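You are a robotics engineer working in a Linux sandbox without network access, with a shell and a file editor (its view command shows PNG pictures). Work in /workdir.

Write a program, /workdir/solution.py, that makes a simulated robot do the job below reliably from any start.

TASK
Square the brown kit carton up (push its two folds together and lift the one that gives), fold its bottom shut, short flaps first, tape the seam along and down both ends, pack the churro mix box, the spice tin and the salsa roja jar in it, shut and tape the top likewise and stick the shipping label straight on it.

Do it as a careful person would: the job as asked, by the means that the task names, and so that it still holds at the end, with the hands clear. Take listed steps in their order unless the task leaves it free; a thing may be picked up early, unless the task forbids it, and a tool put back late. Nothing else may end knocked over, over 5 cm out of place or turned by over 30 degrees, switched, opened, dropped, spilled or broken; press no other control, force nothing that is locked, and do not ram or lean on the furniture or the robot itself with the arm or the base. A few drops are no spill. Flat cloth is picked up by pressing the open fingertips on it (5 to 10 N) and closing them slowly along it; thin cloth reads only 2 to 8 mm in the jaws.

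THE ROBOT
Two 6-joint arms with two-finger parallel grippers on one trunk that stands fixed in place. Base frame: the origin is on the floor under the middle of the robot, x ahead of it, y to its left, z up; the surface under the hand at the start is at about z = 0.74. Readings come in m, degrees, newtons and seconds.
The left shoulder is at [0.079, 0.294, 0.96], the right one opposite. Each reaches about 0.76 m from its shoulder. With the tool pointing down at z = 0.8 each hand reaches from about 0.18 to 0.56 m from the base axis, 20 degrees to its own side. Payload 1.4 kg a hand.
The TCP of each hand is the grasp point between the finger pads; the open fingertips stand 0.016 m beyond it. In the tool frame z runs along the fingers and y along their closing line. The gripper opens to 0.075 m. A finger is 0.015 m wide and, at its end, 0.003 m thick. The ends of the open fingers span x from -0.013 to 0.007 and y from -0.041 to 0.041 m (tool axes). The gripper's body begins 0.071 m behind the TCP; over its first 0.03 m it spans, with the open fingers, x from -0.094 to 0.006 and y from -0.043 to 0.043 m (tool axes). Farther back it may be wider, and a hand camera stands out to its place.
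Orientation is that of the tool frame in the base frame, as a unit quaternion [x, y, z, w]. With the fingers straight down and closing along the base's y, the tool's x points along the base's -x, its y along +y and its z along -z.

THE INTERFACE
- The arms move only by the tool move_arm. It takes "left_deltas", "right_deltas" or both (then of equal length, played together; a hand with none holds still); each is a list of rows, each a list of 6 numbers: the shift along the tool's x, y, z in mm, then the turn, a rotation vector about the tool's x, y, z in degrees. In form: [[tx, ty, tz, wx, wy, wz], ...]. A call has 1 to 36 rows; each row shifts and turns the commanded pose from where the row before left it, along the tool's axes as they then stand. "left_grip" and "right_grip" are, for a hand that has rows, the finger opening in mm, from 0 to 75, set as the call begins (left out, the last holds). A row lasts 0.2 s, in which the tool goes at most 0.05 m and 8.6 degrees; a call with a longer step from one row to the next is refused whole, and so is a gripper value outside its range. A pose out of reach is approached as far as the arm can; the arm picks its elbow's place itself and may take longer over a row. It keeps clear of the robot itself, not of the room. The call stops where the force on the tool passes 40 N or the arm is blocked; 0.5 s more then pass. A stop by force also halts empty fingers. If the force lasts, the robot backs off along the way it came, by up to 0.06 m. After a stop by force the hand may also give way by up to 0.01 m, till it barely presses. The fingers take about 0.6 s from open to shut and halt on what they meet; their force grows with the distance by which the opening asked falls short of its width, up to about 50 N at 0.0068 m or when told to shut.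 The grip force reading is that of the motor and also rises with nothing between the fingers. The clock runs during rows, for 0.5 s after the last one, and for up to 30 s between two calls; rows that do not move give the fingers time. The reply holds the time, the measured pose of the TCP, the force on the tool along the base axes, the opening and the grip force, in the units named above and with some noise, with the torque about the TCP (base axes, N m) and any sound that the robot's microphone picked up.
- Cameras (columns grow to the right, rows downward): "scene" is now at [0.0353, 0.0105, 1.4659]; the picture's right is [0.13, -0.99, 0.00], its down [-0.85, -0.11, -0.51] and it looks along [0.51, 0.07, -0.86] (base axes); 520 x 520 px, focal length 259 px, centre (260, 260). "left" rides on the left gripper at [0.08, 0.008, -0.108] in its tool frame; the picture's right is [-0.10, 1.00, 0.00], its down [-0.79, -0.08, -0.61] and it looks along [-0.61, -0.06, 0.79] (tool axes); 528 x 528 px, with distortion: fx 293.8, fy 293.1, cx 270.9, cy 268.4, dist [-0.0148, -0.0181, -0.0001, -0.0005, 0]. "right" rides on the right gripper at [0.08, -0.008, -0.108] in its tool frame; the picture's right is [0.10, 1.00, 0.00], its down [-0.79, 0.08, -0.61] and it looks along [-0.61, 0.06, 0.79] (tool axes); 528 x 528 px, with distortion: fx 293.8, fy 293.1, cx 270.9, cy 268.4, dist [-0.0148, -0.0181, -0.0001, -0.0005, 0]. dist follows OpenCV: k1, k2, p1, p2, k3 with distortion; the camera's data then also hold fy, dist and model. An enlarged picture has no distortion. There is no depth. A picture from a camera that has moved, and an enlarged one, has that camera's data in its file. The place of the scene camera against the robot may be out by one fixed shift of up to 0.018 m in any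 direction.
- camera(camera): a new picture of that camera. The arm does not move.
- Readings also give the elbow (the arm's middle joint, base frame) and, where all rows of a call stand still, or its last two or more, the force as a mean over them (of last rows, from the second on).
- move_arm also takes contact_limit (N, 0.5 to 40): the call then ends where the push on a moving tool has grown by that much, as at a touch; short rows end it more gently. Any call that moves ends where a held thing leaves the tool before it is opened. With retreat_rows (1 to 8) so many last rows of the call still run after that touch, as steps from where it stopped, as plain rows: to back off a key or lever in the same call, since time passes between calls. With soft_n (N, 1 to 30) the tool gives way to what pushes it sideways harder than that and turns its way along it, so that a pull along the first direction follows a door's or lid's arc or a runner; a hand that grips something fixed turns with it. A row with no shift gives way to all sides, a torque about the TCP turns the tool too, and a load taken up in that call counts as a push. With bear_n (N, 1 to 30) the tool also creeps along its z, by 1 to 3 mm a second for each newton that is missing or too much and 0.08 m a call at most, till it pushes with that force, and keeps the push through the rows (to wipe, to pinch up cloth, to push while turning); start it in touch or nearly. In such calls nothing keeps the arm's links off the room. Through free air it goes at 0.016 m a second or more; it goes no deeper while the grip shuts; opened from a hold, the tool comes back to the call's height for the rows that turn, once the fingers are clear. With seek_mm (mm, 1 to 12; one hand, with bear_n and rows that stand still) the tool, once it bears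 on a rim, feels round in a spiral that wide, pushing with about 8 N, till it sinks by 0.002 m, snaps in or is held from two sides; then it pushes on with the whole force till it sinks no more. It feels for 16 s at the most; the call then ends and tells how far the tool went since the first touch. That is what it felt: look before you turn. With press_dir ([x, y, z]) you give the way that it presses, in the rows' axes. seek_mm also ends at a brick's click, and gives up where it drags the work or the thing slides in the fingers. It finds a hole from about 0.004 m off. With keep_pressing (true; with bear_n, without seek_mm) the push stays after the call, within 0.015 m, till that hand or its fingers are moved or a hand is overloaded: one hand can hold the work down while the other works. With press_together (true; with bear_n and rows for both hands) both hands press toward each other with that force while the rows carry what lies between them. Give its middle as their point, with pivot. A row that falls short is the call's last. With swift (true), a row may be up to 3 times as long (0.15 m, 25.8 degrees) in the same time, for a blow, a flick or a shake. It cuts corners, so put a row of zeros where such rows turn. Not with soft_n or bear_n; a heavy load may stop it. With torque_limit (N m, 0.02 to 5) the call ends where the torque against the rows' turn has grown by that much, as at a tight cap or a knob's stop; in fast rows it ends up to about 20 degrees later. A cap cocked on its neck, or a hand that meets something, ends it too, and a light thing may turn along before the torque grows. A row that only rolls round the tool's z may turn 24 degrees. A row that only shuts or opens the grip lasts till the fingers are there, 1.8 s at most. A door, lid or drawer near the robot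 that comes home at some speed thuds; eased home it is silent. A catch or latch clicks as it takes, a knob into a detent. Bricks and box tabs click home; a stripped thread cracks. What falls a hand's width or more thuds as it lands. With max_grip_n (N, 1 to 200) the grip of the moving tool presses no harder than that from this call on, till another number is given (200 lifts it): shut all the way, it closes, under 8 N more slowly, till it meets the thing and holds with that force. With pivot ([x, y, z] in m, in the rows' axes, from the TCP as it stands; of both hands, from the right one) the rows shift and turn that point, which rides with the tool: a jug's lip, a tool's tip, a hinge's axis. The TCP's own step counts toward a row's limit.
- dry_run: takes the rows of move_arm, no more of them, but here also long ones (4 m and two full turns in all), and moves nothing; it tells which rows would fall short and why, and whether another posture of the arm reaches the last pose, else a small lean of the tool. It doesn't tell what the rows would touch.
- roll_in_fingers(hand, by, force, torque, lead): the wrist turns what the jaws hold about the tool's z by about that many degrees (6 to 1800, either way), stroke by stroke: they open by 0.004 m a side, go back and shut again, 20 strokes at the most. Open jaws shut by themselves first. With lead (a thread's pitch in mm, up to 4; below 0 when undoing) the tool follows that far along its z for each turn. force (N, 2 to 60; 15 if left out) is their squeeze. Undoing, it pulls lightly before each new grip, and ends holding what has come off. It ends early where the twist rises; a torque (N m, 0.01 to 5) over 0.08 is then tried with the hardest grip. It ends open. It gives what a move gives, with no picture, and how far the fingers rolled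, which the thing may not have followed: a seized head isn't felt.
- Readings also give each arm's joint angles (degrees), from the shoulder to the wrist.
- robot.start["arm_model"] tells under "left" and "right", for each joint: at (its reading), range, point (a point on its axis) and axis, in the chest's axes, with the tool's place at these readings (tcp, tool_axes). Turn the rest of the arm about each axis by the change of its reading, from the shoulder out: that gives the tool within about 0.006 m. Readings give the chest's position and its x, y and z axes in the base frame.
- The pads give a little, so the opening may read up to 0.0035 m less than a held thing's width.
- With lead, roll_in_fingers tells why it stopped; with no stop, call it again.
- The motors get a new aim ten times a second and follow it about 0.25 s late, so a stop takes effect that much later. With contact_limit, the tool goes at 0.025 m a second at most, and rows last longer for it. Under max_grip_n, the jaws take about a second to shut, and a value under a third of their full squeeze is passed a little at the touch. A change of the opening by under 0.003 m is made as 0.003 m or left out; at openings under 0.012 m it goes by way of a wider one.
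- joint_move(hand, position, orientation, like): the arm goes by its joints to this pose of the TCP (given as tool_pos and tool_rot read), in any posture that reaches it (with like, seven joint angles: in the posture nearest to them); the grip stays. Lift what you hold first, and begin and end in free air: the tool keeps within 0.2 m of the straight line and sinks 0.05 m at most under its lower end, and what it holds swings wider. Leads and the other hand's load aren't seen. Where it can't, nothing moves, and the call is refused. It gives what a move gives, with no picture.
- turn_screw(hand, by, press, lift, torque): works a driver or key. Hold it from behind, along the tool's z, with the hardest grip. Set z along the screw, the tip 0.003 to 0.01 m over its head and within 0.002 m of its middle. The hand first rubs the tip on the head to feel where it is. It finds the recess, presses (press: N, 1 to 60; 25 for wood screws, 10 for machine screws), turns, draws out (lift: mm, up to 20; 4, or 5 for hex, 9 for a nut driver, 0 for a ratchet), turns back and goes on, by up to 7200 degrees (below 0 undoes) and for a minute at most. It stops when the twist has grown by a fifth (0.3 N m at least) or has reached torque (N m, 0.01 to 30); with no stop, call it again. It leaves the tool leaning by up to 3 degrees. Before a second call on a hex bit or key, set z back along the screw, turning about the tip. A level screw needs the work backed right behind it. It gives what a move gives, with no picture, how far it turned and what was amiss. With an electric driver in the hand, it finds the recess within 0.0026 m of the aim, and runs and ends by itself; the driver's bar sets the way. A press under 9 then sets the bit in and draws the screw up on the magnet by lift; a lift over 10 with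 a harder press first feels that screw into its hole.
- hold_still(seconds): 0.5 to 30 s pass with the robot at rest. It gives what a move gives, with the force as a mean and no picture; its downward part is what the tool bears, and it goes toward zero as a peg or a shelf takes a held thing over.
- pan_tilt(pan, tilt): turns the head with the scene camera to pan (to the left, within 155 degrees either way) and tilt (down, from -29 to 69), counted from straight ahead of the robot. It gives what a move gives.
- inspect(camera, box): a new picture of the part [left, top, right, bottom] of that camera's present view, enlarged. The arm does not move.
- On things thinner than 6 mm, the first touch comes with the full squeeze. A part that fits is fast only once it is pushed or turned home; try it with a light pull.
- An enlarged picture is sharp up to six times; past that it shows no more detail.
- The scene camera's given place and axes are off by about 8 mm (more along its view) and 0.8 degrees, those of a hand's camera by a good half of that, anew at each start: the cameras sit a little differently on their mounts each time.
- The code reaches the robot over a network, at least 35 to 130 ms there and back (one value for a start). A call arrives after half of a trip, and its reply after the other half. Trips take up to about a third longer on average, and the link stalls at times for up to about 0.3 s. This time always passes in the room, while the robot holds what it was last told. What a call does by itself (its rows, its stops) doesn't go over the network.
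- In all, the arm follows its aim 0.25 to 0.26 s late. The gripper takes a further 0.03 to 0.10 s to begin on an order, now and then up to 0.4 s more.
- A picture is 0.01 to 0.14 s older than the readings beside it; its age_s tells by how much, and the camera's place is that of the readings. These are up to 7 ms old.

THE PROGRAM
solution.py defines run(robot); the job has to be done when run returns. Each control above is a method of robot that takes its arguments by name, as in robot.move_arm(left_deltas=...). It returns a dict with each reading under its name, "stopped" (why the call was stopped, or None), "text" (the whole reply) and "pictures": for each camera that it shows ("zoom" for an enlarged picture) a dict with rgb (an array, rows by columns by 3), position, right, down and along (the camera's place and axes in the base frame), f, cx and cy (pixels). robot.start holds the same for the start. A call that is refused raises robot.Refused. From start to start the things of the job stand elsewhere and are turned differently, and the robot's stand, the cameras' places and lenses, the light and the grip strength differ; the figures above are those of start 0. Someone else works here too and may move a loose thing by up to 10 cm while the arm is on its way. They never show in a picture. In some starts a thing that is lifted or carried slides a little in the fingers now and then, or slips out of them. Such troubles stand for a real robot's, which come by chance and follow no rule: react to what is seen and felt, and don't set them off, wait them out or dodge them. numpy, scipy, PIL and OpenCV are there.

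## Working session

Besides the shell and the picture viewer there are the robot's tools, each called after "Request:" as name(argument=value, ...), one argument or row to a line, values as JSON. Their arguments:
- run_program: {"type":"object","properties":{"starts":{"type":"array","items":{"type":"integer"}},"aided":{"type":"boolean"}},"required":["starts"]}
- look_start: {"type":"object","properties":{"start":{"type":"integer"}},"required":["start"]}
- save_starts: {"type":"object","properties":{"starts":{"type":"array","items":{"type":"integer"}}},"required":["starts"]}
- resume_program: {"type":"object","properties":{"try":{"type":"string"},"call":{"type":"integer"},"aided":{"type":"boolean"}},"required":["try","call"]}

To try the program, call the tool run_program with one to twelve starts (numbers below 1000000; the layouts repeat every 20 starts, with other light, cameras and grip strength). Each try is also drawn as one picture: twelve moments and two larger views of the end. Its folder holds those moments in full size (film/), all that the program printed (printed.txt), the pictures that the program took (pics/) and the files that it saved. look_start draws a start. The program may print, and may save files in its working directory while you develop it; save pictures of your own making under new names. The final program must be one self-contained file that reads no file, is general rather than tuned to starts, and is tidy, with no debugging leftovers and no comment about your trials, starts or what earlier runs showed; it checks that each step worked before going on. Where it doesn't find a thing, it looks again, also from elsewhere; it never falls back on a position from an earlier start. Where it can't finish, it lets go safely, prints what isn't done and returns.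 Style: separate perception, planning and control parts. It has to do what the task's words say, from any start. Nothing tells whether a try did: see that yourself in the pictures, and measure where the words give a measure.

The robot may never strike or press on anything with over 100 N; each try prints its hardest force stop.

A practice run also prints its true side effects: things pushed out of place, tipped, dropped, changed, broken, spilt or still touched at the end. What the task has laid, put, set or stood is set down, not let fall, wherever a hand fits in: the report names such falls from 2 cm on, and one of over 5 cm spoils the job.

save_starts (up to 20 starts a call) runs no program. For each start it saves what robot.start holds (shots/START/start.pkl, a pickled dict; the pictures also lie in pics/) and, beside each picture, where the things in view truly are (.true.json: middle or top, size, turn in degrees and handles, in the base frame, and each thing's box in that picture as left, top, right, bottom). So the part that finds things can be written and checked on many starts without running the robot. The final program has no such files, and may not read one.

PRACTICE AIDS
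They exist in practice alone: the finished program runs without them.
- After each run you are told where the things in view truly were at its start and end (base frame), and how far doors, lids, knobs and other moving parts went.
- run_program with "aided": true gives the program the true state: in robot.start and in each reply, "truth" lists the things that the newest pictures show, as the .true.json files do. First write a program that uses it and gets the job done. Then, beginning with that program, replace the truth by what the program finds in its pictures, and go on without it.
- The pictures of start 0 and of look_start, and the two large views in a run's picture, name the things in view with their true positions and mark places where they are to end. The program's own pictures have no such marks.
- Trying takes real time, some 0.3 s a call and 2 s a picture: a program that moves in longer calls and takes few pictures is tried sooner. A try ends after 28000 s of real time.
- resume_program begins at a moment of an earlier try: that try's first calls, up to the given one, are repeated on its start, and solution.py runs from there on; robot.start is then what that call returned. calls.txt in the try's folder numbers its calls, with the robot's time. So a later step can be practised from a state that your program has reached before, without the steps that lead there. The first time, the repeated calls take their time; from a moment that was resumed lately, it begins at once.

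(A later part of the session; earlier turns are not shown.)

```bash
cd /workdir; sed -n 290,398p src/80_job.py
```

```text
            swayed = bool(backing) * (origin - rig.lag(other)) @ across * across
            lag, sway = rig.lag(hand) + swayed - sway, swayed
            arrived = k == last and lag @ (inward - Z) < .016
            if k > 2 and (lag[2] > .024 or lag @ inward < -.032 or np.linalg.norm(sway) > .018) or arrived and abs(lag[2]) > .011:
                raise Failure("the fingers have slipped off a long flap")
            if arrived:
                return sway + farther * inward
            force = force + rig.force_for(hand, lag)
            pushing, aside = np.clip(force @ pushes[k], least, 14), force - force @ pushes[k] * pushes[k]
            if k == last:  # the tip has slid down the flap toward its crease
                k, farther, pushing, aside = last - 3, farther + .01, least, 0 * Z
            elif lag @ pushes[k] < .0075 and (abs(lag @ np.cross(pushes[k], along)) < .012 or steps[-3:] == [k] * 3):
                k += 1
            force = pushing * pushes[k] + aside / max(1, np.linalg.norm(aside) / STRAYING[hand][k])
            steps.append(k)
        self.creased = self.carton.long[0] > 25
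        raise Failure("a long flap does not give")

    def crease(self, wall):
        """Bends a short flap in between the jaws; the hand bears down through the carton's middle."""
        rig, carton = self.rig, self.carton
        hand, (*poses, entry, exit) = planned(*plan_creasing(carton, wall, self.room.without("carton")), "crease a short flap")
        self.rest(OTHER[hand])
        rig.travel({hand: entry}, {hand: LEADING_GAP})
        self.expect_carton()
        self.grip_flap(hand, poses[0])
        bending = [*poses[1:-1], between(*poses[-3:-1], 1.25)]
        self.note_carton(carton.but(short=np.where(np.equal(SHORT, wall), CREASED, carton.short)))
        rig.stroke({hand: [Aim(T, -3.5 * Z, apply(inv(T), carton.lid[:3, 3])) for T in bending]}, speed=.1, wait=2)
        rig.stroke({hand: poses[-1:]})
        rig.grip({hand: LEADING_GAP})
        rig.stroke({hand: [exit, raised(hand, exit, .02)]}, speed=.2)
        if not self.see_carton() or abs(self.carton.corner - 90) > 14:
            raise Failure("the carton went askew under a short flap")

    def overbend_short_flaps(self):
        """Bends both short flaps far past level, since they spring back by two fifths."""
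        rig = self.rig
        poses, pushes = planned(*plan_overbending(self.carton, self.room.without("carton")), "fold the short flaps")
        rig.travel({hand: poses[hand][0] for hand in HANDS}, dict.fromkeys(HANDS, 0))
        self.expect_carton()
        rig.stroke({hand: [poses[hand][1], Aim(poses[hand][2], 1.5 * pushes[hand][2])] for hand in HANDS}, speed=.1)
        self.note_carton(self.carton.but(short=60))
        forces = np.full(2, 4.5)
        for k in (3, 4, 5, 6, 6):
            rig.stroke({hand: [Aim(leaning_into(poses[hand][k], pushes[hand][k], .018), force * pushes[hand][k])]
                        for hand, force in zip(HANDS, forces)}, speed=.1)
            forces = np.clip(forces + [rig.force_for(hand, rig.lag(hand)) @ pushes[hand][k] for hand in HANDS], 3, 8)
            forces = np.clip(forces, forces.mean() - .6, forces.mean() + .6)
        bent = all(rig.lag(hand) @ pushes[hand][6] < (.022 if self.packed else .014) for hand in HANDS)
        rig.pause(8)
        rig.stroke({hand: [*poses[hand][[5, 4, 3, 2, 1]], raised(hand, poses[hand][1], .04)] for hand in HANDS}, speed=.15)
        if not bent:
            raise Failure("the short flaps do not give")
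        self.note_carton(self.carton.but(short=90))
        self.see_carton()

    def fold_short_flaps(self):
        def score(place):
            carton, solids = self.carton.but(place=place), self.room.without("carton")
            return min([plan_overbending(carton, solids)[1]] + [plan_creasing(carton, wall, solids)[1] for wall in uncreased])

        while not self.creased:
            uncreased = [wall for wall, angle in zip(SHORT, self.carton.short) if angle < 15]
            if self.carton.short.min() > 80 and score(self.carton.place) <= -9:
                return
            if score(self.carton.place) < -.3:
                self.shift(max(self.places.folding, key=score))
            if uncreased:
                self.crease(uncreased[0])
            else:
                self.overbend_short_flaps()
                self.creased = True

    def shut_long_flaps(self):
        """Folds the far long flap and pins it, then folds the near one; the left hand stays on both."""
        rig, across = self.rig, self.carton.lid[:3, 1]
        grip, poses, pushes, spreading = planned(*plan_long_flaps(self.carton, self.room.without("carton")), "shut the long flaps")
        *far, above = poses[RIGHT]
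        if self.carton.long[1] > 15:
            grip = shifted(grip, .045 * Z)
        rig.travel({LEFT: shifted(grip, .055 * Z), RIGHT: above}, {LEFT: GRIPPING_GAP, RIGHT: 0})
        self.expect_carton()
        rig.stroke({LEFT: [grip]})
        origin = rig.lag(LEFT)
        rig.grip({LEFT: .001}, max_grip_n=200)
        gripped = rig.widths[LEFT] > .0015
        self.fold(RIGHT, far, pushes[RIGHT], Aim(grip, -4 * Z) if gripped else None)
        pin = Aim(rig.aims[RIGHT].T, -PINNING * Z)
        rig.stroke({LEFT: [grip], RIGHT: [pin]})
        if rig.lag(RIGHT)[2] > .018:
            raise Failure("the fingers have slipped off a long flap")
        drift = gripped * (origin - rig.lag(LEFT)) @ across * across
        self.note_carton(self.carton.but(place=self.carton.place + drift))
        if not gripped:
            place = self.carton.place
            self.see_carton()
            drift = (self.carton.place - place) * [1, 1, 0]
            rig.travel({LEFT: shifted(grip, drift)})
        *near, above = [shifted(T, drift) for T in poses[LEFT]]
        rig.grip({LEFT: .03})
        rig.stroke({LEFT: [shifted(grip, .055 * Z + drift)]}, speed=.15)
        rig.stroke({LEFT: [raised(LEFT, above, .03), above]}, speed=.2, turning=40, openings={LEFT: 0})
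        drift = drift + self.fold(LEFT, near, pushes[LEFT], pin)
        spreading = [Aim(shifted(T, drift), -force * Z) for T, force in zip(spreading, SPREADING)]
        rig.stroke({LEFT: spreading[:2], RIGHT: [pin]})
        lack = np.clip(rig.lag(LEFT) @ across, 0, .022)
        rig.stroke({LEFT: [Aim(shifted(aim.T, -lack / 2 * across), aim.force) for aim in spreading[2:]]}, openings={LEFT: HOLDING_GAP + lack})
        rig.lift_off(RIGHT)
```

```bash
cd /workdir; cat src/54_carton.py
```

```text
# ======================================================================================
# Planning: strokes on the carton
# ======================================================================================

SKID = .006  # so far open, the right hand's lower finger rides on the table and the upper one meets the fold
FOLD_TIPS = {LEFT: fingertip(0, -1), RIGHT: fingertip(SKID, 1)}
SQUEEZE, CARTON_WEIGHT = 10., .9


def poses_of(aims):
    return np.array([aim.T for aim in aims])


def fold_aim(carton, hand, style, along, up, force=(0, 0), lean=51):
    """A fingertip at a place in the carton's cross-section."""
    tilt, skew = style
    R = rot(Z, skew) @ rot(X, tilt) @ frame(SIDE[hand] * sin(lean) * X - cos(lean) * Z, -Y)
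    return Aim(carton.ground @ placed(R, FOLD_TIPS[hand], np.array([along, 0, up])),
               carton.ground[:3, :3] @ [force[0], 0, force[1]], FOLD_TIPS[hand])


def raising(carton, styles, corner, push, slack=0.):
    """Both hands on the two folds at this corner angle, pushed toward each other."""
    fold = np.array([LENGTH / 2, BOARD]) + (BREADTH + slack) * np.array([cos(corner), sin(corner)])
    force = push * unit(fold + [LENGTH / 2, 0])
    lean = np.interp(corner, [50, 100], [51, 62])
    return {LEFT: fold_aim(carton, LEFT, styles[LEFT], -LENGTH / 2 - slack, .002, (force[0], -3), lean),
            RIGHT: fold_aim(carton, RIGHT, styles[RIGHT], *fold, -force)}


def skidding(carton, styles, off, up, push=0., press=0.):
    """Both hands beside the folds of the flat carton."""
    return {LEFT: fold_aim(carton, LEFT, styles[LEFT], -LENGTH / 2 - off, .002 + up, (push, -press)),
            RIGHT: fold_aim(carton, RIGHT, styles[RIGHT], LENGTH / 2 + BREADTH + off, .007 + up, (-push, -press))}


def squaring_strokes(carton, styles):
    steps = [skidding(carton, styles, .02, up) for up in (.04, 0)] + [raising(carton, styles, c, 0) for c in (30, 70, 100, 135)]
    return {hand: poses_of([step[hand] for step in steps]) for hand in HANDS}


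def plan_squaring(places, table, solids):
    """For each place of the flat carton: each hand's tilt and skew for squaring it there, and a score."""
    styles = {LEFT: [(tilt, skew) for tilt in (0, 10, 20) for skew in (-15, 0, 15)], RIGHT: [(0, skew) for skew in (-25, -12, 0)]}
    origin = Carton((0, 0, 0), corner=FLAT)
    strokes = {hand: np.array([squaring_strokes(origin, dict.fromkeys(HANDS, style))[hand] for style in styles[hand]])
               for hand in HANDS}
    dislikes = {hand: np.abs(np.array(styles[hand]) - [10 * (hand == LEFT), 0]).sum(1) / 100 for hand in HANDS}
    outline = edge_points(origin.faces())
    for place in places:
        T = planar(*place, 0)
        room = clearance(apply(T, outline), 0, solids[1:])
        if min(apply(T, [[-.14, 0, 0], [.29, 0, 0]])[:, 0]) < table[0] + .04 or room < .001:
            yield None, -9
        else:
            scores = {hand: graded(merit(hand, T @ strokes[hand], hand_balls(0), solids, .005), dislikes[hand]) for hand in HANDS}
            yield ({hand: styles[hand][scores[hand].argmax()] for hand in HANDS},
                   sum(score.max() for score in scores.values()) - 40 * max(.016 - room, 0))


def attitudes(directions, rolls=range(0, 360, 30)):
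    return np.array([frame(z, Z + .01 * Y) @ rot(Z, roll) for z in directions for roll in rolls])


def cone(axis, angles):
    """Directions at these angles from an axis."""
    axes = frame(axis, np.array([.3, .5, .8]))
    return [axes @ (sin(a) * heading(b) + cos(a) * Z) for a in angles for b in np.arange(0, 360, min(360, 15 / (sin(a) + .01)))]


def touching(hand, strokes, boards, solids, width=0., spare=0.):
    """The merit of strokes (n, steps, 4, 4) in which only the tips may touch each step's boards, or come within the spare distance."""
    balls = hand_balls(width)
    merits = merit(hand, strokes, balls, solids, .012)
    away = np.linalg.norm(balls[:, None, :3] - [fingertip(width, finger) for finger in (-1, 1)], axis=-1).min(1)
    body = np.c_[balls[:, :3], balls[:, 3] + np.minimum(.08 * away - .002, .004)][away > .012]
    for k, step in enumerate(boards):
        keep = merits > 0
        middles, radii = arm_balls(hand, inverse(hand, strokes[keep, k])[0], body)
        merits[keep] = np.minimum(merits[keep], (clearance(middles, radii, step) + .005 - spare) / (.008 + spare))
    return merits


def at_tips(axes, points, tip=fingertip()):
    """Tool poses (n, steps, 4, 4) with axes (n, steps or 1, 3, 3) that have the tip at the points (steps, 3)."""
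    axes = np.broadcast_to(axes, (len(axes), len(points), 3, 3))
    poses = np.broadcast_to(np.eye(4), axes.shape[:2] + (4, 4)).copy()
    poses[..., :3, :3], poses[..., :3, 3] = axes, points - axes @ tip
    return poses


def approached(strokes, shifts, steps=(0,)):
    """Strokes (n, steps, 4, 4) followed by the poses from which they are begun or to which they are left."""
    extra = strokes[:, steps].copy()
    extra[..., :3, 3] += shifts
    return np.concatenate([strokes, extra], 1)


def graded(merits, dislikes):
    return np.where(merits > 0, merits - dislikes, -9)


def pick(strokes, merits, dislikes):
    scores = graded(merits, dislikes)
    return strokes[scores.argmax()], scores.max()


def strained(hand, poses, forces):
    """The joint angles that are commanded for the fingertips to exert the forces, and the share of each that they then exert."""
    q = inverse(hand, poses)[0]
    yielding, share = straining(hand, q, fingertip(), forces)
    return q + yielding, share


STRAINED_SLACK = .012  # the robot keeps the commanded postures apart as well, but they need less room


def pick_pair(strokes, scores, balls, enough=.03, forces=None):
    """The best stroke of each hand among those in which the two arms keep apart, step by step."""
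    best, bodies = {}, {}
    for hand in HANDS:
        usable = np.flatnonzero(scores[hand] > -9)
        if not len(usable):
            return None, -9
        poses = strokes[hand][usable]
        q = np.stack([inverse(hand, poses)[0]] + ([strained(hand, poses, forces[hand][usable])[0]] if forces else []), 1)
        middles, radii = arm_balls(hand, q, balls[hand])
        intrusion = (radii - SIDE[hand] * middles[..., 1]).max(-1).mean((1, 2))
        chosen = np.union1d(*(np.argsort(weight * intrusion - scores[hand][usable])[:12] for weight in (0, 25)))
        best[hand], bodies[hand] = usable[chosen], (middles[chosen], radii)
    slack = STRAINED_SLACK * np.arange(1 + bool(forces))
    room = np.array([(apart((middles, bodies[LEFT][1]), bodies[RIGHT]).min(-1) + slack).min(-1) for middles in bodies[LEFT][0]])
    joint = graded(np.minimum(1.5 * room / enough - .5, 1), 1 - (scores[LEFT][best[LEFT], None] + scores[RIGHT][best[RIGHT]]) / 2)
    chosen = np.unravel_index(joint.argmax(), joint.shape)
    return {hand: strokes[hand][best[hand][k]] for hand, k in zip(HANDS, chosen)}, joint.max()


PAD_SLANTS = [(0, 0)] + [(r * cos(a), r * sin(a)) for r in (7, 14) for a in range(0, 360, 45)]  # up to here the rubber meets a board
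BARE_SLANTS = [(r * cos(a), r * sin(a)) for r in (28, 42, 55) for a in range(0, 360, 45)]


def slanted(normal, slants, rolls=range(0, 360, 30)):
    """Tool axes that lean from a board's inward normal by these angles toward the tool's x and y, and how far they lean."""
    leans = np.array([turn([y, -x, 0]) for x, y in slants])
    return (attitudes([normal], rolls)[:, None] @ leans).reshape(-1, 3, 3), np.tile(np.linalg.norm(slants, axis=1), len(rolls))


def sliding_way(flat, goal, solids):
    """The places through which the flat carton comes to the goal, on a bow where that takes it round something."""
    outline = edge_points(flat.but(place=(0, 0, 0)).faces())
    shares = np.linspace(0, 1, 9)[:, None]

    def way(bow):
        return flat.place + shares * (goal - flat.place) + 4 * shares * (1 - shares) * bow

    def score(bow):
        room = clearance(np.array([apply(planar(*place, 0), outline) for place in way(bow)[1:-1]]), 0, solids[1:])
        return np.minimum(room, .02).sum() - np.abs(bow) @ [.1, .1, .0003]

    return way(max(np.array(list(itertools.product((0, -.02, -.04), (0, -.03), (0, 6)))), key=score))[::2]


def plan_sliding(start, goal, table, solids):
    """Fingertips pressed on the flat carton along its way, and their opening: both hands steer it, or else the right one draws it."""
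    path = np.array([planar(*place, TABLE) for place in sliding_way(start, goal.place, solids)])

    def presses(hand, alongs, slants, width):
        axes, leans = slanted(-Z, slants)
        spots = np.array([(x, y, .009 + .02 * max(x, 0)) for x in alongs for y in (0, -.035, -.075)])
        strokes = np.concatenate([path @ at_tips(axes[:, None], spot[None]) for spot in spots])
        merits = merit(hand, approached(strokes, .03 * Z), hand_balls(width), solids, .012) * (strokes[..., 0, 3].min(1) > table[0] + .03)
        return strokes, graded(merits, np.tile(leans / 50, len(spots)) + np.repeat(3 * np.abs(spots - [alongs[0], 0, 0]).sum(1), len(axes)))

    if abs(goal.place[2] - start.place[2]) > 5:
        strokes, scores = {}, {}
        for hand, alongs in ((LEFT, (-.06, -.085, -.02)), (RIGHT, (.17, .22))):
            strokes[hand], scores[hand] = presses(hand, alongs, PAD_SLANTS, 0)
        poses, score = pick_pair(strokes, scores, dict.fromkeys(HANDS, hand_balls(0)))
        if score > -9:
            return (poses, 0), score
    strokes, scores = presses(RIGHT, (.075, .03, .12), [(0, 0), (8, 0), (15, 0), (-12, 0)], OPEN)
    return ({RIGHT: strokes[scores.argmax()]}, OPEN), scores.max()


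def turning_path(start, goal, angle, lift):
    """Poses of the carton as it is lifted, rolled about its length and set down."""
    corners = apply(inv(start.T), start.faces().reshape(-1, 3))
    path = [start.T]
    for t in np.linspace(0, 1, 2 + max(1, abs(angle) // 22)):
        place = start.place + (goal.place - start.place) * t
        middle = start.T[:3, 3] + (goal.T[:3, 3] - start.T[:3, 3]) * t
        R = rot(Z, place[2] - start.place[2]) @ start.T[:3, :3] @ rot(X, angle * t)
        path.append(pose([*middle[:2], TABLE + lift - (corners @ R[2]).min()], R))
    return np.array(path + [pose(goal.T[:3, 3], path[-1][:3, :3])])


LEADING_GAP = .07  # of the fingers round a flap


def plan_flap_grip(carton, end, wall, path, bends, solids):
    """A hand that holds a flap, bent out by these angles along the carton's path: its poses, then those to come from and to leave to."""
    side = rot(Y, 180 - 90 * WALLS.index(wall))
    crease = side @ ([0, end * LONG_HINGE, (BREADTH + BOARD) / 2] if wall in LONG else [0, end * SHORT_HINGE, (LENGTH + BOARD) / 2])
    flaps = path @ np.array([pose(crease, side @ rot(X, end * bend)) for bend in bends])
    styles = np.array(list(itertools.product((0, -.022, .022, -.04, .04), (.042, .053, .064), range(-60, 61, 10), (-1, 1))))
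    grips = np.array([pose([along, end * out, 0], rot(Z, lean) @ frame(-end * Y, sign * X)) for along, out, lean, sign in styles])
    balls = hand_balls(LEADING_GAP)
    flap = solid(np.eye(4), [LENGTH if wall in LONG else BREADTH, 2 * FLAP, 0])
    fitting = clearance(np.array([apply(grip, balls[:, :3]) for grip in grips]), balls[:, 3], [flap]) > .007
    styles, grips = styles[fitting], grips[fitting]
    strokes = approached(flaps @ grips[:, None], .06 * end * np.array([path[0, :3, 1], flaps[-1, :3, 1]]), (0, -1))
    others = sheets(np.delete(carton.faces(), 4 + 2 * WALLS.index(wall) + (end > 0), 0))
    boards = [[(T @ inv(carton.T) @ board, half) for board, half in others] for T in (*path, path[0], path[-1])]
    plans = []
    for hand in HANDS:
        merits = np.minimum(*(touching(hand, strokes[:, steps], [boards[k] for k in steps], solids, width, .01)
                              for steps, width in (([0, -3, -2, -1], LEADING_GAP), (range(1, len(path) - 1), BOARD))))
        crossing = np.maximum(-SIDE[hand] * apply_all(strokes[:, 0], -.2 * Z)[:, 1], 0)
        poses, score = pick(strokes, merits, np.abs(styles - [0, .042, 0, 0]) @ [6, 8, .003, 0] + 4 * crossing + .3 * (wall in SHORT))
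        plans.append(((hand, poses), score))
    return max(plans, key=lambda plan: plan[1])


def plan_leading(start, goal, solids):
    """Sliding the carton by one of the flaps that stand out."""
    path = turning_path(start, goal, 0, .002)
    if start.stance == LYING:
        flaps = itertools.product([-1] * (not start.base) + [1] * bool(start.long.max() < 20), ("back", *SHORT))
    else:
        flaps = [(1, wall) for wall, angle in zip(LONG, start.long) if angle < 20]
    return max((plan_flap_grip(start, *flap, path, np.zeros(len(path)), solids) for flap in flaps),
               key=lambda plan: plan[1], default=(None, -9))


STANDING = np.array([(0, 0, 0), (20, 3, .004), (40, 0, .016), (60, 4, .018), (78, 7, .012), (78, 7, 0), (90, -4, 0)])  # roll, flap's bend, lift
FIRST_BENDS = (18, 0), (26, 4), (34, 10)  # of the flap as it is taken, and how much of that stays


def plan_standing(lying, goal, solids):
    """Rolling the carton up by the upper flap of its near end; its far lower edge is set down first."""
    corners = apply(inv(lying.T), lying.faces().reshape(-1, 3))
    edge = np.array([0, corners[:, 1].max(), -FLANK])
    upright = pose(goal.T[:3, 3], goal.ground[:3, :3] @ rot(X, -90))
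    path = []
    for roll, _, lift in STANDING:
        t = min(roll / STANDING[-2, 0], 1)
        R = rot(Z, t * (goal.place[2] - lying.place[2])) @ lying.T[:3, :3] @ rot(X, -roll)
        path.append(placed(R, edge, apply(lying.T, edge) * (1 - t) + apply(upright, edge) * t + lift * Z))
    for bend, lasting in FIRST_BENDS:
        plan, score = plan_flap_grip(lying, -1, "back", np.array(path), np.r_[bend, STANDING[1:, 1] + lasting], solids)
        if score > -9:
            return plan, score - .6 * (lasting > 0) - .07 * lasting
    return plan, score


TURNING_GAPS = .07, .055, .04  # of the left fingers


def plan_turning(start, goal, angle, solids):
    """For a carton with a shut end: the left hand's two fingertips turn it, the right hand's one is its pivot."""
    path = turning_path(start, goal, angle, .015 if angle else .003)
    ends = {hand: apply_all(path, -SIDE[hand] * END * X) for hand in HANDS}
    boards = [[solid(T, [2 * END, .25, 2 * FLANK])] for T in path]
    styles = np.array(list(itertools.product([-14, -7, 0, 6, 12] + [-45, -30, 28, 40] * (not angle), range(0, 360, 15))))
    grips = np.array([rot(X, roll) @ frame(X, Z) @ rot(Y, skew) for skew, roll in styles])
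    left = at_tips(path[:, :3, :3] @ grips[:, None], ends[LEFT])
    outward = .025 * path[[0, -1], :3, 0]
    picks = [(*pick(left, touching(LEFT, approached(left, -outward, (0, -1)), boards, solids, width),
                    np.abs(styles[:, 0]) / 70 + 15 * (TURNING_GAPS[0] - width)), width) for width in TURNING_GAPS]
    left, left_score, width = max(picks, key=lambda found: found[1])
    yaws = np.array([rot(Z, azimuth(T[:3, 0])) for T in path])
    axes, leans = slanted(-X, PAD_SLANTS + BARE_SLANTS)
    right = at_tips(yaws @ axes[:, None], ends[RIGHT])
    right, right_score = pick(right, touching(RIGHT, approached(right, outward, (0, -1)), boards, solids), leans / 100)
    return ({LEFT: left, RIGHT: right}, path[:, :3, 0], width), min(left_score, right_score)


def on_flap(carton, wall, angle, radius, along=0.):
    """A point on the outside of an upper flap that is folded in by the angle, and the way to push it."""
    out = {"left": -X, "right": X, "front": Y, "back": -Y}[wall]
    hinge = out * LENGTH / 2 + (SHORT_HINGE - LONG_HINGE) * Z if wall in SHORT else out * BREADTH / 2
    normal = out * cos(angle) + Z * sin(angle)
    point = hinge + radius * (Z * cos(angle) - out * sin(angle)) + BOARD * normal + along * (Y if wall in SHORT else X)
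    return apply(carton.lid, point), -carton.lid[:3, :3] @ normal


def against_flap(carton, wall, steps, axes, along):
    """For shut fingers with axes (n, steps or 1, 3, 3) that just touch a flap at each angle and radius: the strokes, the flap's
    normals, how far the tips stay off it because its edge meets the fingers' side, and the ways in which they push."""
    points, normals = map(np.array, zip(*(on_flap(carton, wall, angle, radius, along) for angle, radius in steps)))
    radial = np.array([on_flap(carton, wall, angle, radius + 1, along)[0] for angle, radius in steps]) - points
    strokes = at_tips(axes, points)
    out, ahead = (np.einsum("nsij,si->nsj", strokes[..., :3, :3], axis) @ (finger_edges(0) - fingertip()).T for axis in (radial, normals))
    off, more = (np.where(out < reach - np.array(steps)[:, 1:], ahead, 0).max(-1) for reach in (FLAP, FLAP + .01))
    strokes[..., :3, 3] -= off[..., None] * normals
    return strokes, normals, off, unit(.01 * normals - (more - off)[..., None] * radial)


CREASED = 27  # the angle at which a short flap rests after its creasing


def plan_creasing(carton, wall, solids):
    """Bending a flap in between the jaws, which unlike a push cannot set a loose carton askew."""
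    plans = []
    for deepest in (54, 50, 45):
        bends = -np.array([0, .33 * deepest, .66 * deepest, deepest, CREASED])
        plan, score = plan_flap_grip(carton, 1, wall, np.array([carton.T] * len(bends)), bends, solids)
        plans.append((plan, score + (deepest - 47) / 10 * (score > -9)))
    return max(plans, key=lambda plan: plan[1])


def plan_overbending(carton, solids):
    """Each hand bends its creased short flap far past level with its shut fingers, which may lie along it at last."""
    steps = [(0, .058), (30, .058), (58, .056), (85, .052), (108, .052), (128, .055), (152, .058)]
    boards = [sheets(carton.but(short=max(angle, CREASED)).faces()) for angle, _ in steps[:-2]]
    boards += 2 * [sheets(carton.faces()[[0, 2, 5, 9]])]
    styles = np.array(list(itertools.product(range(0, 24, 4), (-20, -10, 0, 10, 20), (-20, -10, 0, 10, 20))))
    strokes, scores, pushes = {}, {}, {}
    for hand in HANDS:
        axes = np.array([carton.lid[:3, :3] @ rot(X, roll) @ rot(Y, -SIDE[hand] * lean) @ frame(-Z, heading(yaw - 90))
                         for lean, yaw, roll in styles])
        strokes[hand], pushes[hand], off, _ = against_flap(carton, hand, steps, axes[:, None], -.036)
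        passing = clearance(*arm_balls(hand, inverse(hand, strokes[hand][:, -2])[0], hand_balls(0)), sheets(carton.faces()[[5]]))
        merits = np.minimum(touching(hand, strokes[hand], boards, solids), passing / .015)
        scores[hand] = graded(merits, np.abs(styles - [8, 0, 0]) @ [.01, .005, .008] + 60 * np.maximum(off[:, -1] - .004, 0))
    poses, score = pick_pair(strokes, scores, dict.fromkeys(HANDS, hand_balls(0)), .02)
    return (poses, pushes), score


ALONG_SEAM = {LEFT: -.055, RIGHT: .015}  # where each hand works on the long flaps
PLOUGHING = 0, 18, 36, 54, 66, 78, 90  # the angles through which a long flap is folded
RADII = {LEFT: (.06, .056, .054, .055, .056, .055, .053), RIGHT: (.06, .056, .054, .052, .053, .054, .052)}  # of the fingertips meanwhile
STRAYING = {LEFT: (4, 4, 4, 4, 4, 3, 2), RIGHT: (4, 4, 4, 3, 1.6, 1.5, 1.3)}  # the most force with which they keep to these
GRIPPING_GAP, HOLDING_GAP = .06, .042  # of the left fingers round the near flap, and on both flaps
PINNING, BACKING = 19., 4.5  # the forces that hold the flaps down, and the carton against a push
SPREADING = 10, 11, 13, PINNING
SPRUNG = 50  # the angle to which a shut long flap springs back


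def ploughs(carton, hand, axes):
    """Strokes, with the poses to come from, in which the shut fingers' side bears steeply on a long flap's edge; and their pushes."""
    strokes, _, _, pushes = against_flap(carton, LONG[hand == LEFT], list(zip(PLOUGHING, RADII[hand])), axes, ALONG_SEAM[hand])
    return approached(strokes, -.025 * pushes[:, :1]), pushes


def plan_long_flaps(carton, solids):
    """The right hand ploughs the far flap down while the left grips the near one, and pins it while the left ploughs the near one
    down, twists on the spot and spreads its fingers over both."""
    R, count = carton.lid[:3, :3], len(PLOUGHING)

    def boards(far, near):
        return sheets(carton.but(short=90, long=np.minimum([far, near], 90)).faces())

    def awkward(pushes, best, span):
        return np.abs(np.degrees(np.arcsin(-pushes[:, :3, 2])) - best).max(1) / span

    def weak(hand, poses):
        return 5 * (1 - strained(hand, poses, -PINNING * Z)[1])

    def steady(strokes, *forces):
        return np.broadcast_to(forces, (len(strokes), len(forces), 3))

    pins = attitudes(cone(unit([-.5, .1, -1]), (0, 12, 24)), range(0, 360, 20))
    axes = np.concatenate([R @ np.array([rot(X, roll * share) for share in (1, 1, 1, 1, .8, .3, 0)]) @ pins[:, None] for roll in (15, 30, 36, 42)])
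    right, pushes = ploughs(carton, RIGHT, axes)
    usable = awkward(pushes, 58, 15) < 1
    right, pushes = right[usable], pushes[usable]
    merits = touching(RIGHT, right, [boards(angle + 25, 0) for angle in PLOUGHING] + [boards(0, 0)], solids)
    swinging = sheets([carton.but(long=angle).faces()[9] for angle in (30, 45)])
    passing = clearance(*arm_balls(RIGHT, inverse(RIGHT, right[:, count - 1])[0], hand_balls(0)), swinging)
    merits = np.minimum(merits, (passing - .014) / .018)
    scores = {RIGHT: graded(merits, awkward(pushes, 58, 15) + 1 + right[:, count - 1, 2, 2] + weak(RIGHT, right[:, count - 1]))}
    forces = {RIGHT: np.concatenate([10 * pushes, steady(right, 0 * Z, *[R @ [0, -BACKING, -PINNING]] * count, *[-PINNING * Z] * 5)], 1)}

    styles = np.array(list(itertools.product((10, 20, 28, 36, 45), (-10, 0, 10, 20), (-60, -90), (0, 10, 20))))
    leans = np.array([rot(Y, -lean) @ frame(-Z, -X) for lean in styles[:, 0]])
    holds = np.array([rot(Z, yaw) for yaw in styles[:, 1]]) @ leans

    def twisted(share, least=0):
        return np.array([R @ rot(X, max(roll * share, least)) @ hold @ rot(Z, twist * share) for hold, (_, _, twist, roll) in zip(holds, styles)])[:, None]

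    left, pushes = ploughs(carton, LEFT, twisted(1))
    grip, normal = on_flap(carton, "back", 0, .048, ALONG_SEAM[LEFT])
    spot = on_flap(carton, "back", 90, RADII[LEFT][-1], ALONG_SEAM[LEFT])[0][None]
    left = np.concatenate([left, at_tips(twisted(.5, 8), spot), at_tips(twisted(0, 8), spot),
                           *(at_tips(twisted(0, roll), spot, fingertip(HOLDING_GAP, -1)) for roll in (8, 0)),
                           approached(at_tips(R @ leans[:, None], grip[None] + BOARD / 2 * normal, 0 * Z), .055 * Z)], 1)
    merits = touching(LEFT, left, [boards(90, angle + 25) for angle in PLOUGHING], solids)
    scores[LEFT] = graded(merits, awkward(pushes, 50, 30) + np.abs(styles[:, :2] - [20, 0]) @ [.01, .005] + weak(LEFT, left[:, count + 4]))
    forces[LEFT] = np.concatenate([steady(left, *[R @ [0, BACKING, -4]] * (count + 1)), 10 * pushes, steady(left, 0 * Z, *np.outer(SPREADING, -Z))], 1)
    steps = {LEFT: [-2] * (count + 1) + [*range(count + 5)], RIGHT: [*range(count + 1)] + [count - 1] * (count + 5)}
    poses, score = pick_pair({LEFT: left[:, steps[LEFT]], RIGHT: right[:, steps[RIGHT]]}, scores,
                             {LEFT: hand_balls(HOLDING_GAP + .01), RIGHT: hand_balls(0)}, .02, forces)
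    if poses is None:
        return None, score
    strokes = {LEFT: poses[LEFT][count + 1:-4], RIGHT: poses[RIGHT][:count + 1]}
    pushes = {hand: ploughs(carton, hand, strokes[hand][None, :count, :3, :3])[1][0] for hand in HANDS}
    return (poses[LEFT][0], strokes, pushes, poses[LEFT][-4:]), score


def gun_pose(roller, way, elevation):
    """The upright gun with its roller at a point; at elevation 0 the handle leads along the way."""
    u = -(way * cos(elevation) + Z * sin(elevation))
    v = Z * cos(elevation) - way * sin(elevation)
    return placed(np.c_[u, v, np.cross(u, v)], ROLLER, roller)


BEND = np.pi / 2 * ROLLER_RADIUS  # the roller's way round an edge
BRINK, TAIL = END + BEND + .012, END + BEND + .052  # where the tape is pressed on a wall, from above down
FIRST_WALL, LAST_WALLS = 112, (2, 10, 18, 26)  # the gun's elevation on the right wall, and the choices on the left one
TAPE_WAY = [[(-TAIL, FIRST_WALL), (-BRINK, FIRST_WALL)], [(-END + .016, 100), (-.06, 95), (-.02, 92)],
            [(-.02, 92), (.018, 68), (.055, 40), (END - .022, 6)]]  # places and elevations up to the left wall
CUTTING = [(TAIL + .015, 40, .008), (TAIL + .015, 65, .02), (TAIL + .015, 65, .05)]
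TAPING_GRASP = gun_grasp(1, -2)
LAYING, HOLDING = 6.5, np.array([-2.5, 0, -17])  # the forces with which tape is rolled on, and the carton held against that


def on_seam(carton, along, elevation, off=0.):
    """The gun with its roller on the tape's way, counted from the middle toward the left end, and the way to press."""
    past = abs(along) - END
    angle = 90 * np.clip(past / BEND, 0, 1)
    normal = -np.sign(along) * sin(angle) * X + cos(angle) * Z
    touch = np.array([-np.clip(along, -END, END), 0, BOARD - max(past - BEND, 0)])
    roller = apply(carton.lid, touch + (ROLLER_RADIUS + off) * normal)
    return gun_pose(roller, -carton.lid[:3, 0], elevation), -carton.lid[:3, :3] @ normal


def plan_taping(carton, solids):
    """The gun's elevation on the left wall, and the left hand's hold on the top meanwhile."""
    axes = attitudes(cone(-Z, (0, 15, 28, 40, 50)))
    spots = np.array(list(itertools.product((-.08, -.045, 0), (-.05, 0, .04), [BOARD])))
    holds = np.concatenate([at_tips(axes[:, None], apply(carton.lid, [spot])) for spot in spots])
    merits = touching(LEFT, approached(holds, .03 * Z), [sheets(carton.but(short=90, long=90).faces())], solids)
    holds, spots, merits = holds[merits > 0, 0], spots.repeat(len(axes), 0)[merits > 0], merits[merits > 0]
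    force, bare = carton.lid[:3, :3] @ HOLDING, hand_balls(gripped_width(GUN))
    commanded, share = strained(LEFT, holds, force)
    lefts = [arm_balls(LEFT, q, hand_balls(0)) for q in (inverse(LEFT, holds)[0], commanded)]
    dislikes = 1.2 * (1 + holds[:, 2, 2]) + 2 * np.abs(spots[:, 1]) + 3 * (1 - share)
    plans = []
    for last in LAST_WALLS * bool(len(holds)):
        steps = [on_seam(carton, along, last, off) for along, off in ((END + BEND, .02), (BRINK, 0), (TAIL + .012, 0))]
        q, margin = inverse(RIGHT, np.array([gun @ TAPING_GRASP for gun, _ in steps]))
        pressing = q + straining(RIGHT, q, apply(inv(TAPING_GRASP), ROLLER), (LAYING + 1) * steps[-1][1])[0]
        rights = arm_balls(RIGHT, q, np.vstack([bare, thing_balls(GUN, inv(TAPING_GRASP))])), arm_balls(RIGHT, np.vstack([q, pressing]), bare)
        own = min(clearance(*rights[1], PLATFORM).min() / .015, (margin.min() - 2) / 8, 1)
        if own > 0:
            room = np.min([apart(left, (middle, radii)) for left, (middles, radii) in zip(lefts, rights) for middle in middles], 0)
            hold, score = pick(holds, np.minimum(np.minimum(merits, own), (room - .012) / .022), dislikes)
            plans.append(((last, Aim(hold, force)), score))
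    return max(plans, key=lambda plan: plan[1], default=(None, -9))


def tapability(carton, solids):
    """Positive where both arms can shut and tape the carton, even if it turns a little meanwhile."""
    cartons = [carton.but(place=carton.place + [0, 0, yaw]) for yaw in (-4, 2)]
    guns = [on_seam(turned, *step)[0] for turned in cartons for step in (*sum(TAPE_WAY, []), *CUTTING)]
    return min((inverse(RIGHT, guns @ TAPING_GRASP)[1].min() - 3) / 10, *(plan_taping(turned, solids)[1] + .2 for turned in cartons),
               plan_long_flaps(carton, solids)[1])
```

```bash
cd /workdir; cat src/70_bench.py src/90_run.py
```

```text
# ======================================================================================
# Control: keeping track of the things on the table, and carrying them
# ======================================================================================

SURE, LIKELY = .4, .3  # the least fits at which a thing counts as seen
NEAR, FAR = (.02, .02, 8), (.12, .12, 30)


class NoWay(Failure):
    """No plan was found, so nothing has moved."""


def planned(plan, score, what):
    if score <= -9:
        raise NoWay(f"there is no way to {what}")
    return plan


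class Bench:
    def __init__(self, robot):
        self.room = Room()
        self.rig = Rig(robot, self.room)
        self.table = None
        self.carton = None
        self.poses, self.homes = {}, {}
        self.packed = {}  # poses in the carton
        self.fallen = {}  # the poses at which things have slipped out of the fingers

    def rest(self, *hands):
        goals = {hand: rest_pose(hand) for hand in hands if gap(self.rig.tool(hand), rest_pose(hand))[0] > .04}
        if goals:
            self.rig.travel(goals)

    def idle_hands(self):
        return [hand for hand in HANDS if self.rig.idle(hand)]

    def overview(self):
        return [self.rig.view("scene", CORNERS * [.3, .24, .04] + [.5, y, TABLE + .04]) for y in (.25, -.17, -.6)]

    def survey(self):
        """Finds all things and calibrates the arms and cameras on them."""
        rig, room = self.rig, self.room
        room.solids["unknown"] = UNKNOWN
        rig.face_table()
        rig.travel({hand: rest_pose(hand) for hand in HANDS}, dict.fromkeys(HANDS, OPEN))
        views = self.overview()
        self.table, (carton, fit) = find_table(views), find_flat_carton(views)
        if fit < .15:
            raise Failure("the flat carton is not to be seen")
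        carton = carton.place
        found = {name: find_thing(views, name, whereabouts(name, carton, self.table)) for name in SHAPES}
        looks = [look_poses(hand, apply(planar(*carton, TABLE), [.075 - .11 * SIDE[hand], 0, 0]), room.without(), 5)
                 for hand in HANDS]
        for poses in zip(*looks):
            rig.travel(dict(zip(HANDS, poses)))
            views += [rig.view(hand) for hand in HANDS]
        calibration, carton, places, share = calibrate(views, carton, {n: p for n, (p, q) in found.items() if q > SURE})
        if share < .6:
            raise Failure("the cameras do not agree on the things' places")
        rig.recalibrate(calibration)
        self.table = find_table(views[:3])
        room.solids[LEAFLET] = leaflet_solids(find_leaflet(views[:3], carton)[0])
        self.note_carton(Carton(carton, corner=FLAT))
        self.poses = {}
        for name, place in places.items():
            self.confirm(name, views, resting(name, *place))
        for name in sorted(set(SHAPES) - set(self.poses)):
            self.find(name, whereabouts(name, carton, self.table), views)
        del room.solids["unknown"]

    def note(self, name, T):
        self.poses[name], self.room.solids[name] = T, thing_solids(name, T)
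        if name == LABEL:
            self.room.solids["feeder"] = [solid(T, FEEDER_SIZE, FEEDER_MIDDLE)]

    def note_carton(self, carton):
        self.carton, self.room.solids["carton"] = carton, sheets(carton.faces())

    def look_from(self, hand, target):
        rig = self.rig
        rig.travel({hand: look_poses(hand, target, self.room.without(), 1, rig.body(OTHER[hand]))[0]}, {hand: OPEN})
        return rig.view(hand)

    def sight_carton(self, *guesses, hand=None):
        """The best fit of the carton in a new view, near the guesses or else far around them; the first is favoured."""
        middle = self.carton.T[:3, 3]
        views = [self.look_from(hand, middle) if hand else self.rig.view("scene", middle + CORNERS * [.2, .25, .1])]
        fits = [fit_carton(views, guess, NEAR) for guess in guesses]
        if max(fit for _, fit in fits) < .5:
            fits += [fit_carton(views, guess, FAR) for guess in guesses]
        carton, fit = fits[np.argmax([fit + .04 * (k % len(guesses) == 0) for k, (_, fit) in enumerate(fits)])]
        skews = (-7, 7) if fit < .5 and carton.loose and carton.corner > 70 else ()
        return max([(carton, fit)] + [fit_carton(views, carton.but(corner=carton.corner + skew), NEAR) for skew in skews],
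                   key=lambda found: found[1])

    def see_carton(self, *other_guesses):
        """Measures the carton; if need be with the idle hands out of the way, and then with their cameras."""
        found = self.sight_carton(self.carton, *other_guesses)
        for hand in [None] * bool(self.idle_hands()) + self.idle_hands()[::-1]:
            if found[1] < SURE:
                self.rest(*set(self.idle_hands()) - {hand})
                found = max(found, self.sight_carton(self.carton, *other_guesses, hand=hand), key=lambda found: found[1])
        if found[1] > LIKELY:
            self.note_carton(found[0])
        return found[1] > LIKELY

    def expect_carton(self):
        """Makes sure that the carton has stayed in its place while the hands came to it."""
        carton, fit = self.sight_carton(self.carton)
        if fit > SURE and carton.off(self.carton.place) > .016:
            self.note_carton(carton)
            raise Failure("the carton is not where it was")

    def confirm(self, name, views, T):
        """Whether the views show the thing about at this pose; if so, its true pose is noted."""
        lie = lie_of(name, T)
        place, fit = fit_thing(views, name, place_of(T), (.012, .012, 8), lie)
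        if fit > SURE:
            self.note(name, resting(name, *place) @ lie)
        return fit > SURE

    def find(self, name, where=None, views=()):
        """Looks for a thing with the scene camera, then with the idle hands from above."""
        where = where or on_table(self.table)
        others = [apply(T, ROLL * (other == GUN)) for other, T in self.poses.items()
                  if other != name and other in self.room.solids]

        def allowed(lie):
            def holds(x, y):
                inside = (np.abs(apply(inv(self.carton.ground), np.stack([x, y, 0 * x], -1))[..., :2]) < [END + .01, FLANK + .01]).all(-1)
                boxed = inside & (self.carton.stance != LYING and lie[2, 3] < .09)
                return np.all([where(x, y), ~boxed] + [np.hypot(x - p[0], y - p[1]) > .04 for p in others], 0)
            return holds

        if not views:
            self.rest(*self.idle_hands())
        views, lies = list(views) or self.overview(), [FLAT_LIE]
        hands = sorted(self.idle_hands(), reverse=name == GUN)
        lookouts = [(hand, (self.table[0] + depth, SIDE[hand] * y))
                    for hand in hands for depth, y in ((.15, .15), (.25, .05), (.15, .35 if hand == LEFT else .5))]
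        if name in self.fallen:
            lies += fallen_lies(name) + [pose((self.carton.lid[2, 3] + BOARD - TABLE) * Z)] * int(self.carton.long.min() > 80)
            lookouts = [(hand, self.fallen[name][:2, 3]) for hand in hands[:1]] + lookouts
        for hand, target in [(None, None)] + lookouts:
            if hand:
                self.rest(*set(self.idle_hands()) - {hand})
                views.append(self.look_from(hand, np.array([*target, TABLE])))
            place, fit, lie = max(((*find_thing(some, name, allowed(lie), lie), lie) for some in (views, views[-1:]) for lie in lies),
                                  key=lambda found: found[1] + .15 * (found[2] is FLAT_LIE))
            if fit > SURE:
                return self.note(name, resting(name, *place) @ lie)
        raise Failure(f"the {name} is not to be seen")

    def take(self, hand, name, grasp):
        """Picks a thing up; false, after a new look for it, if it is not where it was or is missed."""
        rig, believed = self.rig, self.poses[name]
        rig.travel({hand: backed(believed @ grasp, APPROACH)}, {hand: OPEN})
        views = [rig.view(hand)]
        neighbours = [other for other in GOODS if other != name and other in self.room.solids and gap(self.poses[other], believed)[0] < .13]
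        for other in neighbours:
            self.confirm(other, views, self.poses[other])
        if not self.confirm(name, views, believed):
            self.find(name)
            self.note(name, min(self.poses[name] @ symmetries(name), key=lambda T: gap(T, believed)[1]))
            if (np.array(gap(self.poses[name], believed)) > [.015, 16 if name == JAR else 10]).any():
                return False
            rig.travel({hand: backed(self.poses[name] @ grasp, APPROACH)}, {hand: OPEN})
        at, balls = self.poses[name] @ grasp, hand_balls(OPEN)
        if any(clearance(apply(at, balls[:, :3]), balls[:, 3], self.room.solids[other]) < -.001 for other in neighbours):
            return False
        rig.stroke({hand: [backed(at, .045), at]}, wait=.2)
        if gap(rig.tool(hand), at)[0] < .012:
            rig.grip({hand: 0}, max_grip_n=SQUEEZES[name])
            if abs(rig.widths[hand] - gripped_width(name, grasp[:3, 1])) < .006:
                del self.room.solids[name]
                self.homes.setdefault(name, self.poses[name])
                rig.loads[hand] = Load(name, inv(rig.tool(hand)) @ self.poses[name], WEIGHTS[name], ROLL * (name == GUN))
                rig.stroke({hand: [shifted(at, (.05 if name == GUN else .02) * Z)]})
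                return True
        rig.grip({hand: OPEN}, max_grip_n=200)
        rig.stroke({hand: [backed(at, APPROACH)]})
        self.find(name)
        return False

    def gun_has_pivoted(self):
        """Looks whether the gun's weight has turned it between the pads, and if so notes how it is held now."""
        rig, load = self.rig, self.rig.loads[RIGHT]
        angle = find_droop(rig.view(RIGHT, bare=[RIGHT]), rig.tool(RIGHT), load.T)
        if abs(angle) > 7:
            rig.loads[RIGHT] = Load(GUN, drooped(load.T, angle), load.weight, ROLL)
        return abs(angle) > 7

    def put(self, hand, goal):
        """Sets what the hand holds down at the goal and backs away."""
        rig = self.rig
        if rig.loads[hand].name == GUN:
            self.gun_has_pivoted()
        load = rig.loads[hand]
        at = goal @ inv(load.T)
        rig.travel({hand: shifted(at, (.04 if load.name == GUN else .02) * Z)})
        rig.stroke({hand: [shifted(at, -.002 * Z)]}, speed=.08)
        if not rig.holds(hand):
            raise Failure(f"the {load.name} has slipped out of the fingers")
        rig.loads[hand] = None
        rig.stroke({hand: [at]})
        rig.grip({hand: OPEN}, max_grip_n=200)
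        self.note(load.name, resting(load.name, *place_of(rig.tool(hand) @ load.T)))
        rig.stroke({hand: [backed(at, APPROACH)]}, speed=.2)
        if not self.confirm(load.name, [rig.view(hand)], self.poses[load.name]):
            self.find(load.name)

    def carry(self, name, choose, hands=HANDS):
        """Carries a thing to the best of the goals; choose() gives these and their costs."""
        for _ in range(3):
            hand, grasp, goal = plan_transfer(name, self.poses[name], *choose(), self.room.without(name), hands)
            self.rest(*set(self.idle_hands()) - {hand})
            if self.take(hand, name, grasp):
                return self.put(hand, goal)
        raise Failure(f"the {name} could not be picked up")

    def lay_flat(self, name):
        """Rolls a fallen thing back, a quarter turn at a time: it is let go where it tips the rest of the way."""
        def choose():
            quarters = quarters_rolled(self.poses[name])
            places = free_places(name, self.poses[name][:2, 3], self.table, self.room.without(name, "table"), Swept(cartons=[self.carton]))
            rolls = (-105, -112) if abs(quarters) == 2 else (28 * quarters, 38 * quarters)
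            goals = [places @ pose(rise * Z) @ tipped(name, roll) for rise in (0, .013) for roll in rolls]
            return np.concatenate(goals), np.concatenate([effort(places, self.poses[name]) + .15 * k for k in range(4)])

        for _ in range(4):
            if (np.array(gap(lie_of(name, self.poses[name]), FLAT_LIE)) < [.005, 5]).all():
                return
            self.carry(name, choose)
        raise Failure(f"the {name} does not lie as it should")

    def retrieve(self, name):
        """Sees to a thing that has slipped out of the fingers."""
        if name not in self.room.solids:
            T = inv(self.carton.ground) @ self.fallen[name]
            if name in GOODS and self.carton.stance == ON_BOTTOM and (np.abs(T[:2, 3]) < [END - .02, FLANK - .02]).all():
                self.packed[name] = resting_in(name, T)
                return
            self.find(name)
        self.lay_flat(name)

    def back_off(self):
        """Draws the hands back from whatever they touch, each the way that gains it most room."""
        rig, solids = self.rig, self.room.without()
        for hand in HANDS:
            if rig.loads[hand] and not rig.holds(hand):
                self.fallen[rig.loads[hand].name] = rig.tool(hand) @ rig.loads[hand].T
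                rig.loads[hand] = None
            if not rig.loads[hand] and rig.openings[hand] < rig.widths[hand] - .0015:
                rig.grip({hand: min(rig.widths[hand] + .015, OPEN)}, max_grip_n=200)
        with contextlib.suppress(Stopped):
            rig.relax()
        for hand in 4 * sorted(HANDS, key=lambda hand: bool(rig.loads[hand])):
            T = rig.tool(hand)
            ways = unit([Z, -T[:3, 2], Z - T[:3, 2], Z - T[:3, 2] + SIDE[hand] * Y - X, Z + SIDE[hand] * Y, Z + X])
            q, margin = inverse(hand, np.array([T] + [shifted(T, .04 * way) for way in ways]))
            body = arm_balls(hand, q, rig.balls(hand))
            rooms = np.minimum([clearance(*body, solids), apart(body, rig.body(OTHER[hand])) - .01], .04)
            gains = np.where(margin > 0, rooms.min(0) + rooms.sum(0), -1)
            if rooms[:, 0].min() < .025 and gains[1:].max() > -1:
                rig.stroke({hand: [shifted(T, .04 * ways[gains[1:].argmax()])]}, speed=.08, heedless=True)

    def let_go(self):
        """Frees the hands, sets down what they hold and takes them to their rests."""
        self.back_off()
        self.rest(*self.idle_hands())
        for hand in HANDS:
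            load = self.rig.loads[hand]
            if load and load.name != LABEL:
                self.put(hand, self.poses[load.name])
        self.rest(*HANDS)


def run(robot):
    job = Job(robot)
    steps = job.steps()
    try:
        while steps:
            job.attempt(*steps[0][1:])
            steps.pop(0)
    except (Failure, robot.Refused) as failure:
        print(f"Stopped because {failure}. Not done:", "; ".join(step[0] for step in steps))
    for ending in (job.let_go, job.return_gun, job.let_go):
        try:
            ending()
        except (Failure, robot.Refused) as failure:
            print(f"Could not tidy up: {failure}")
```

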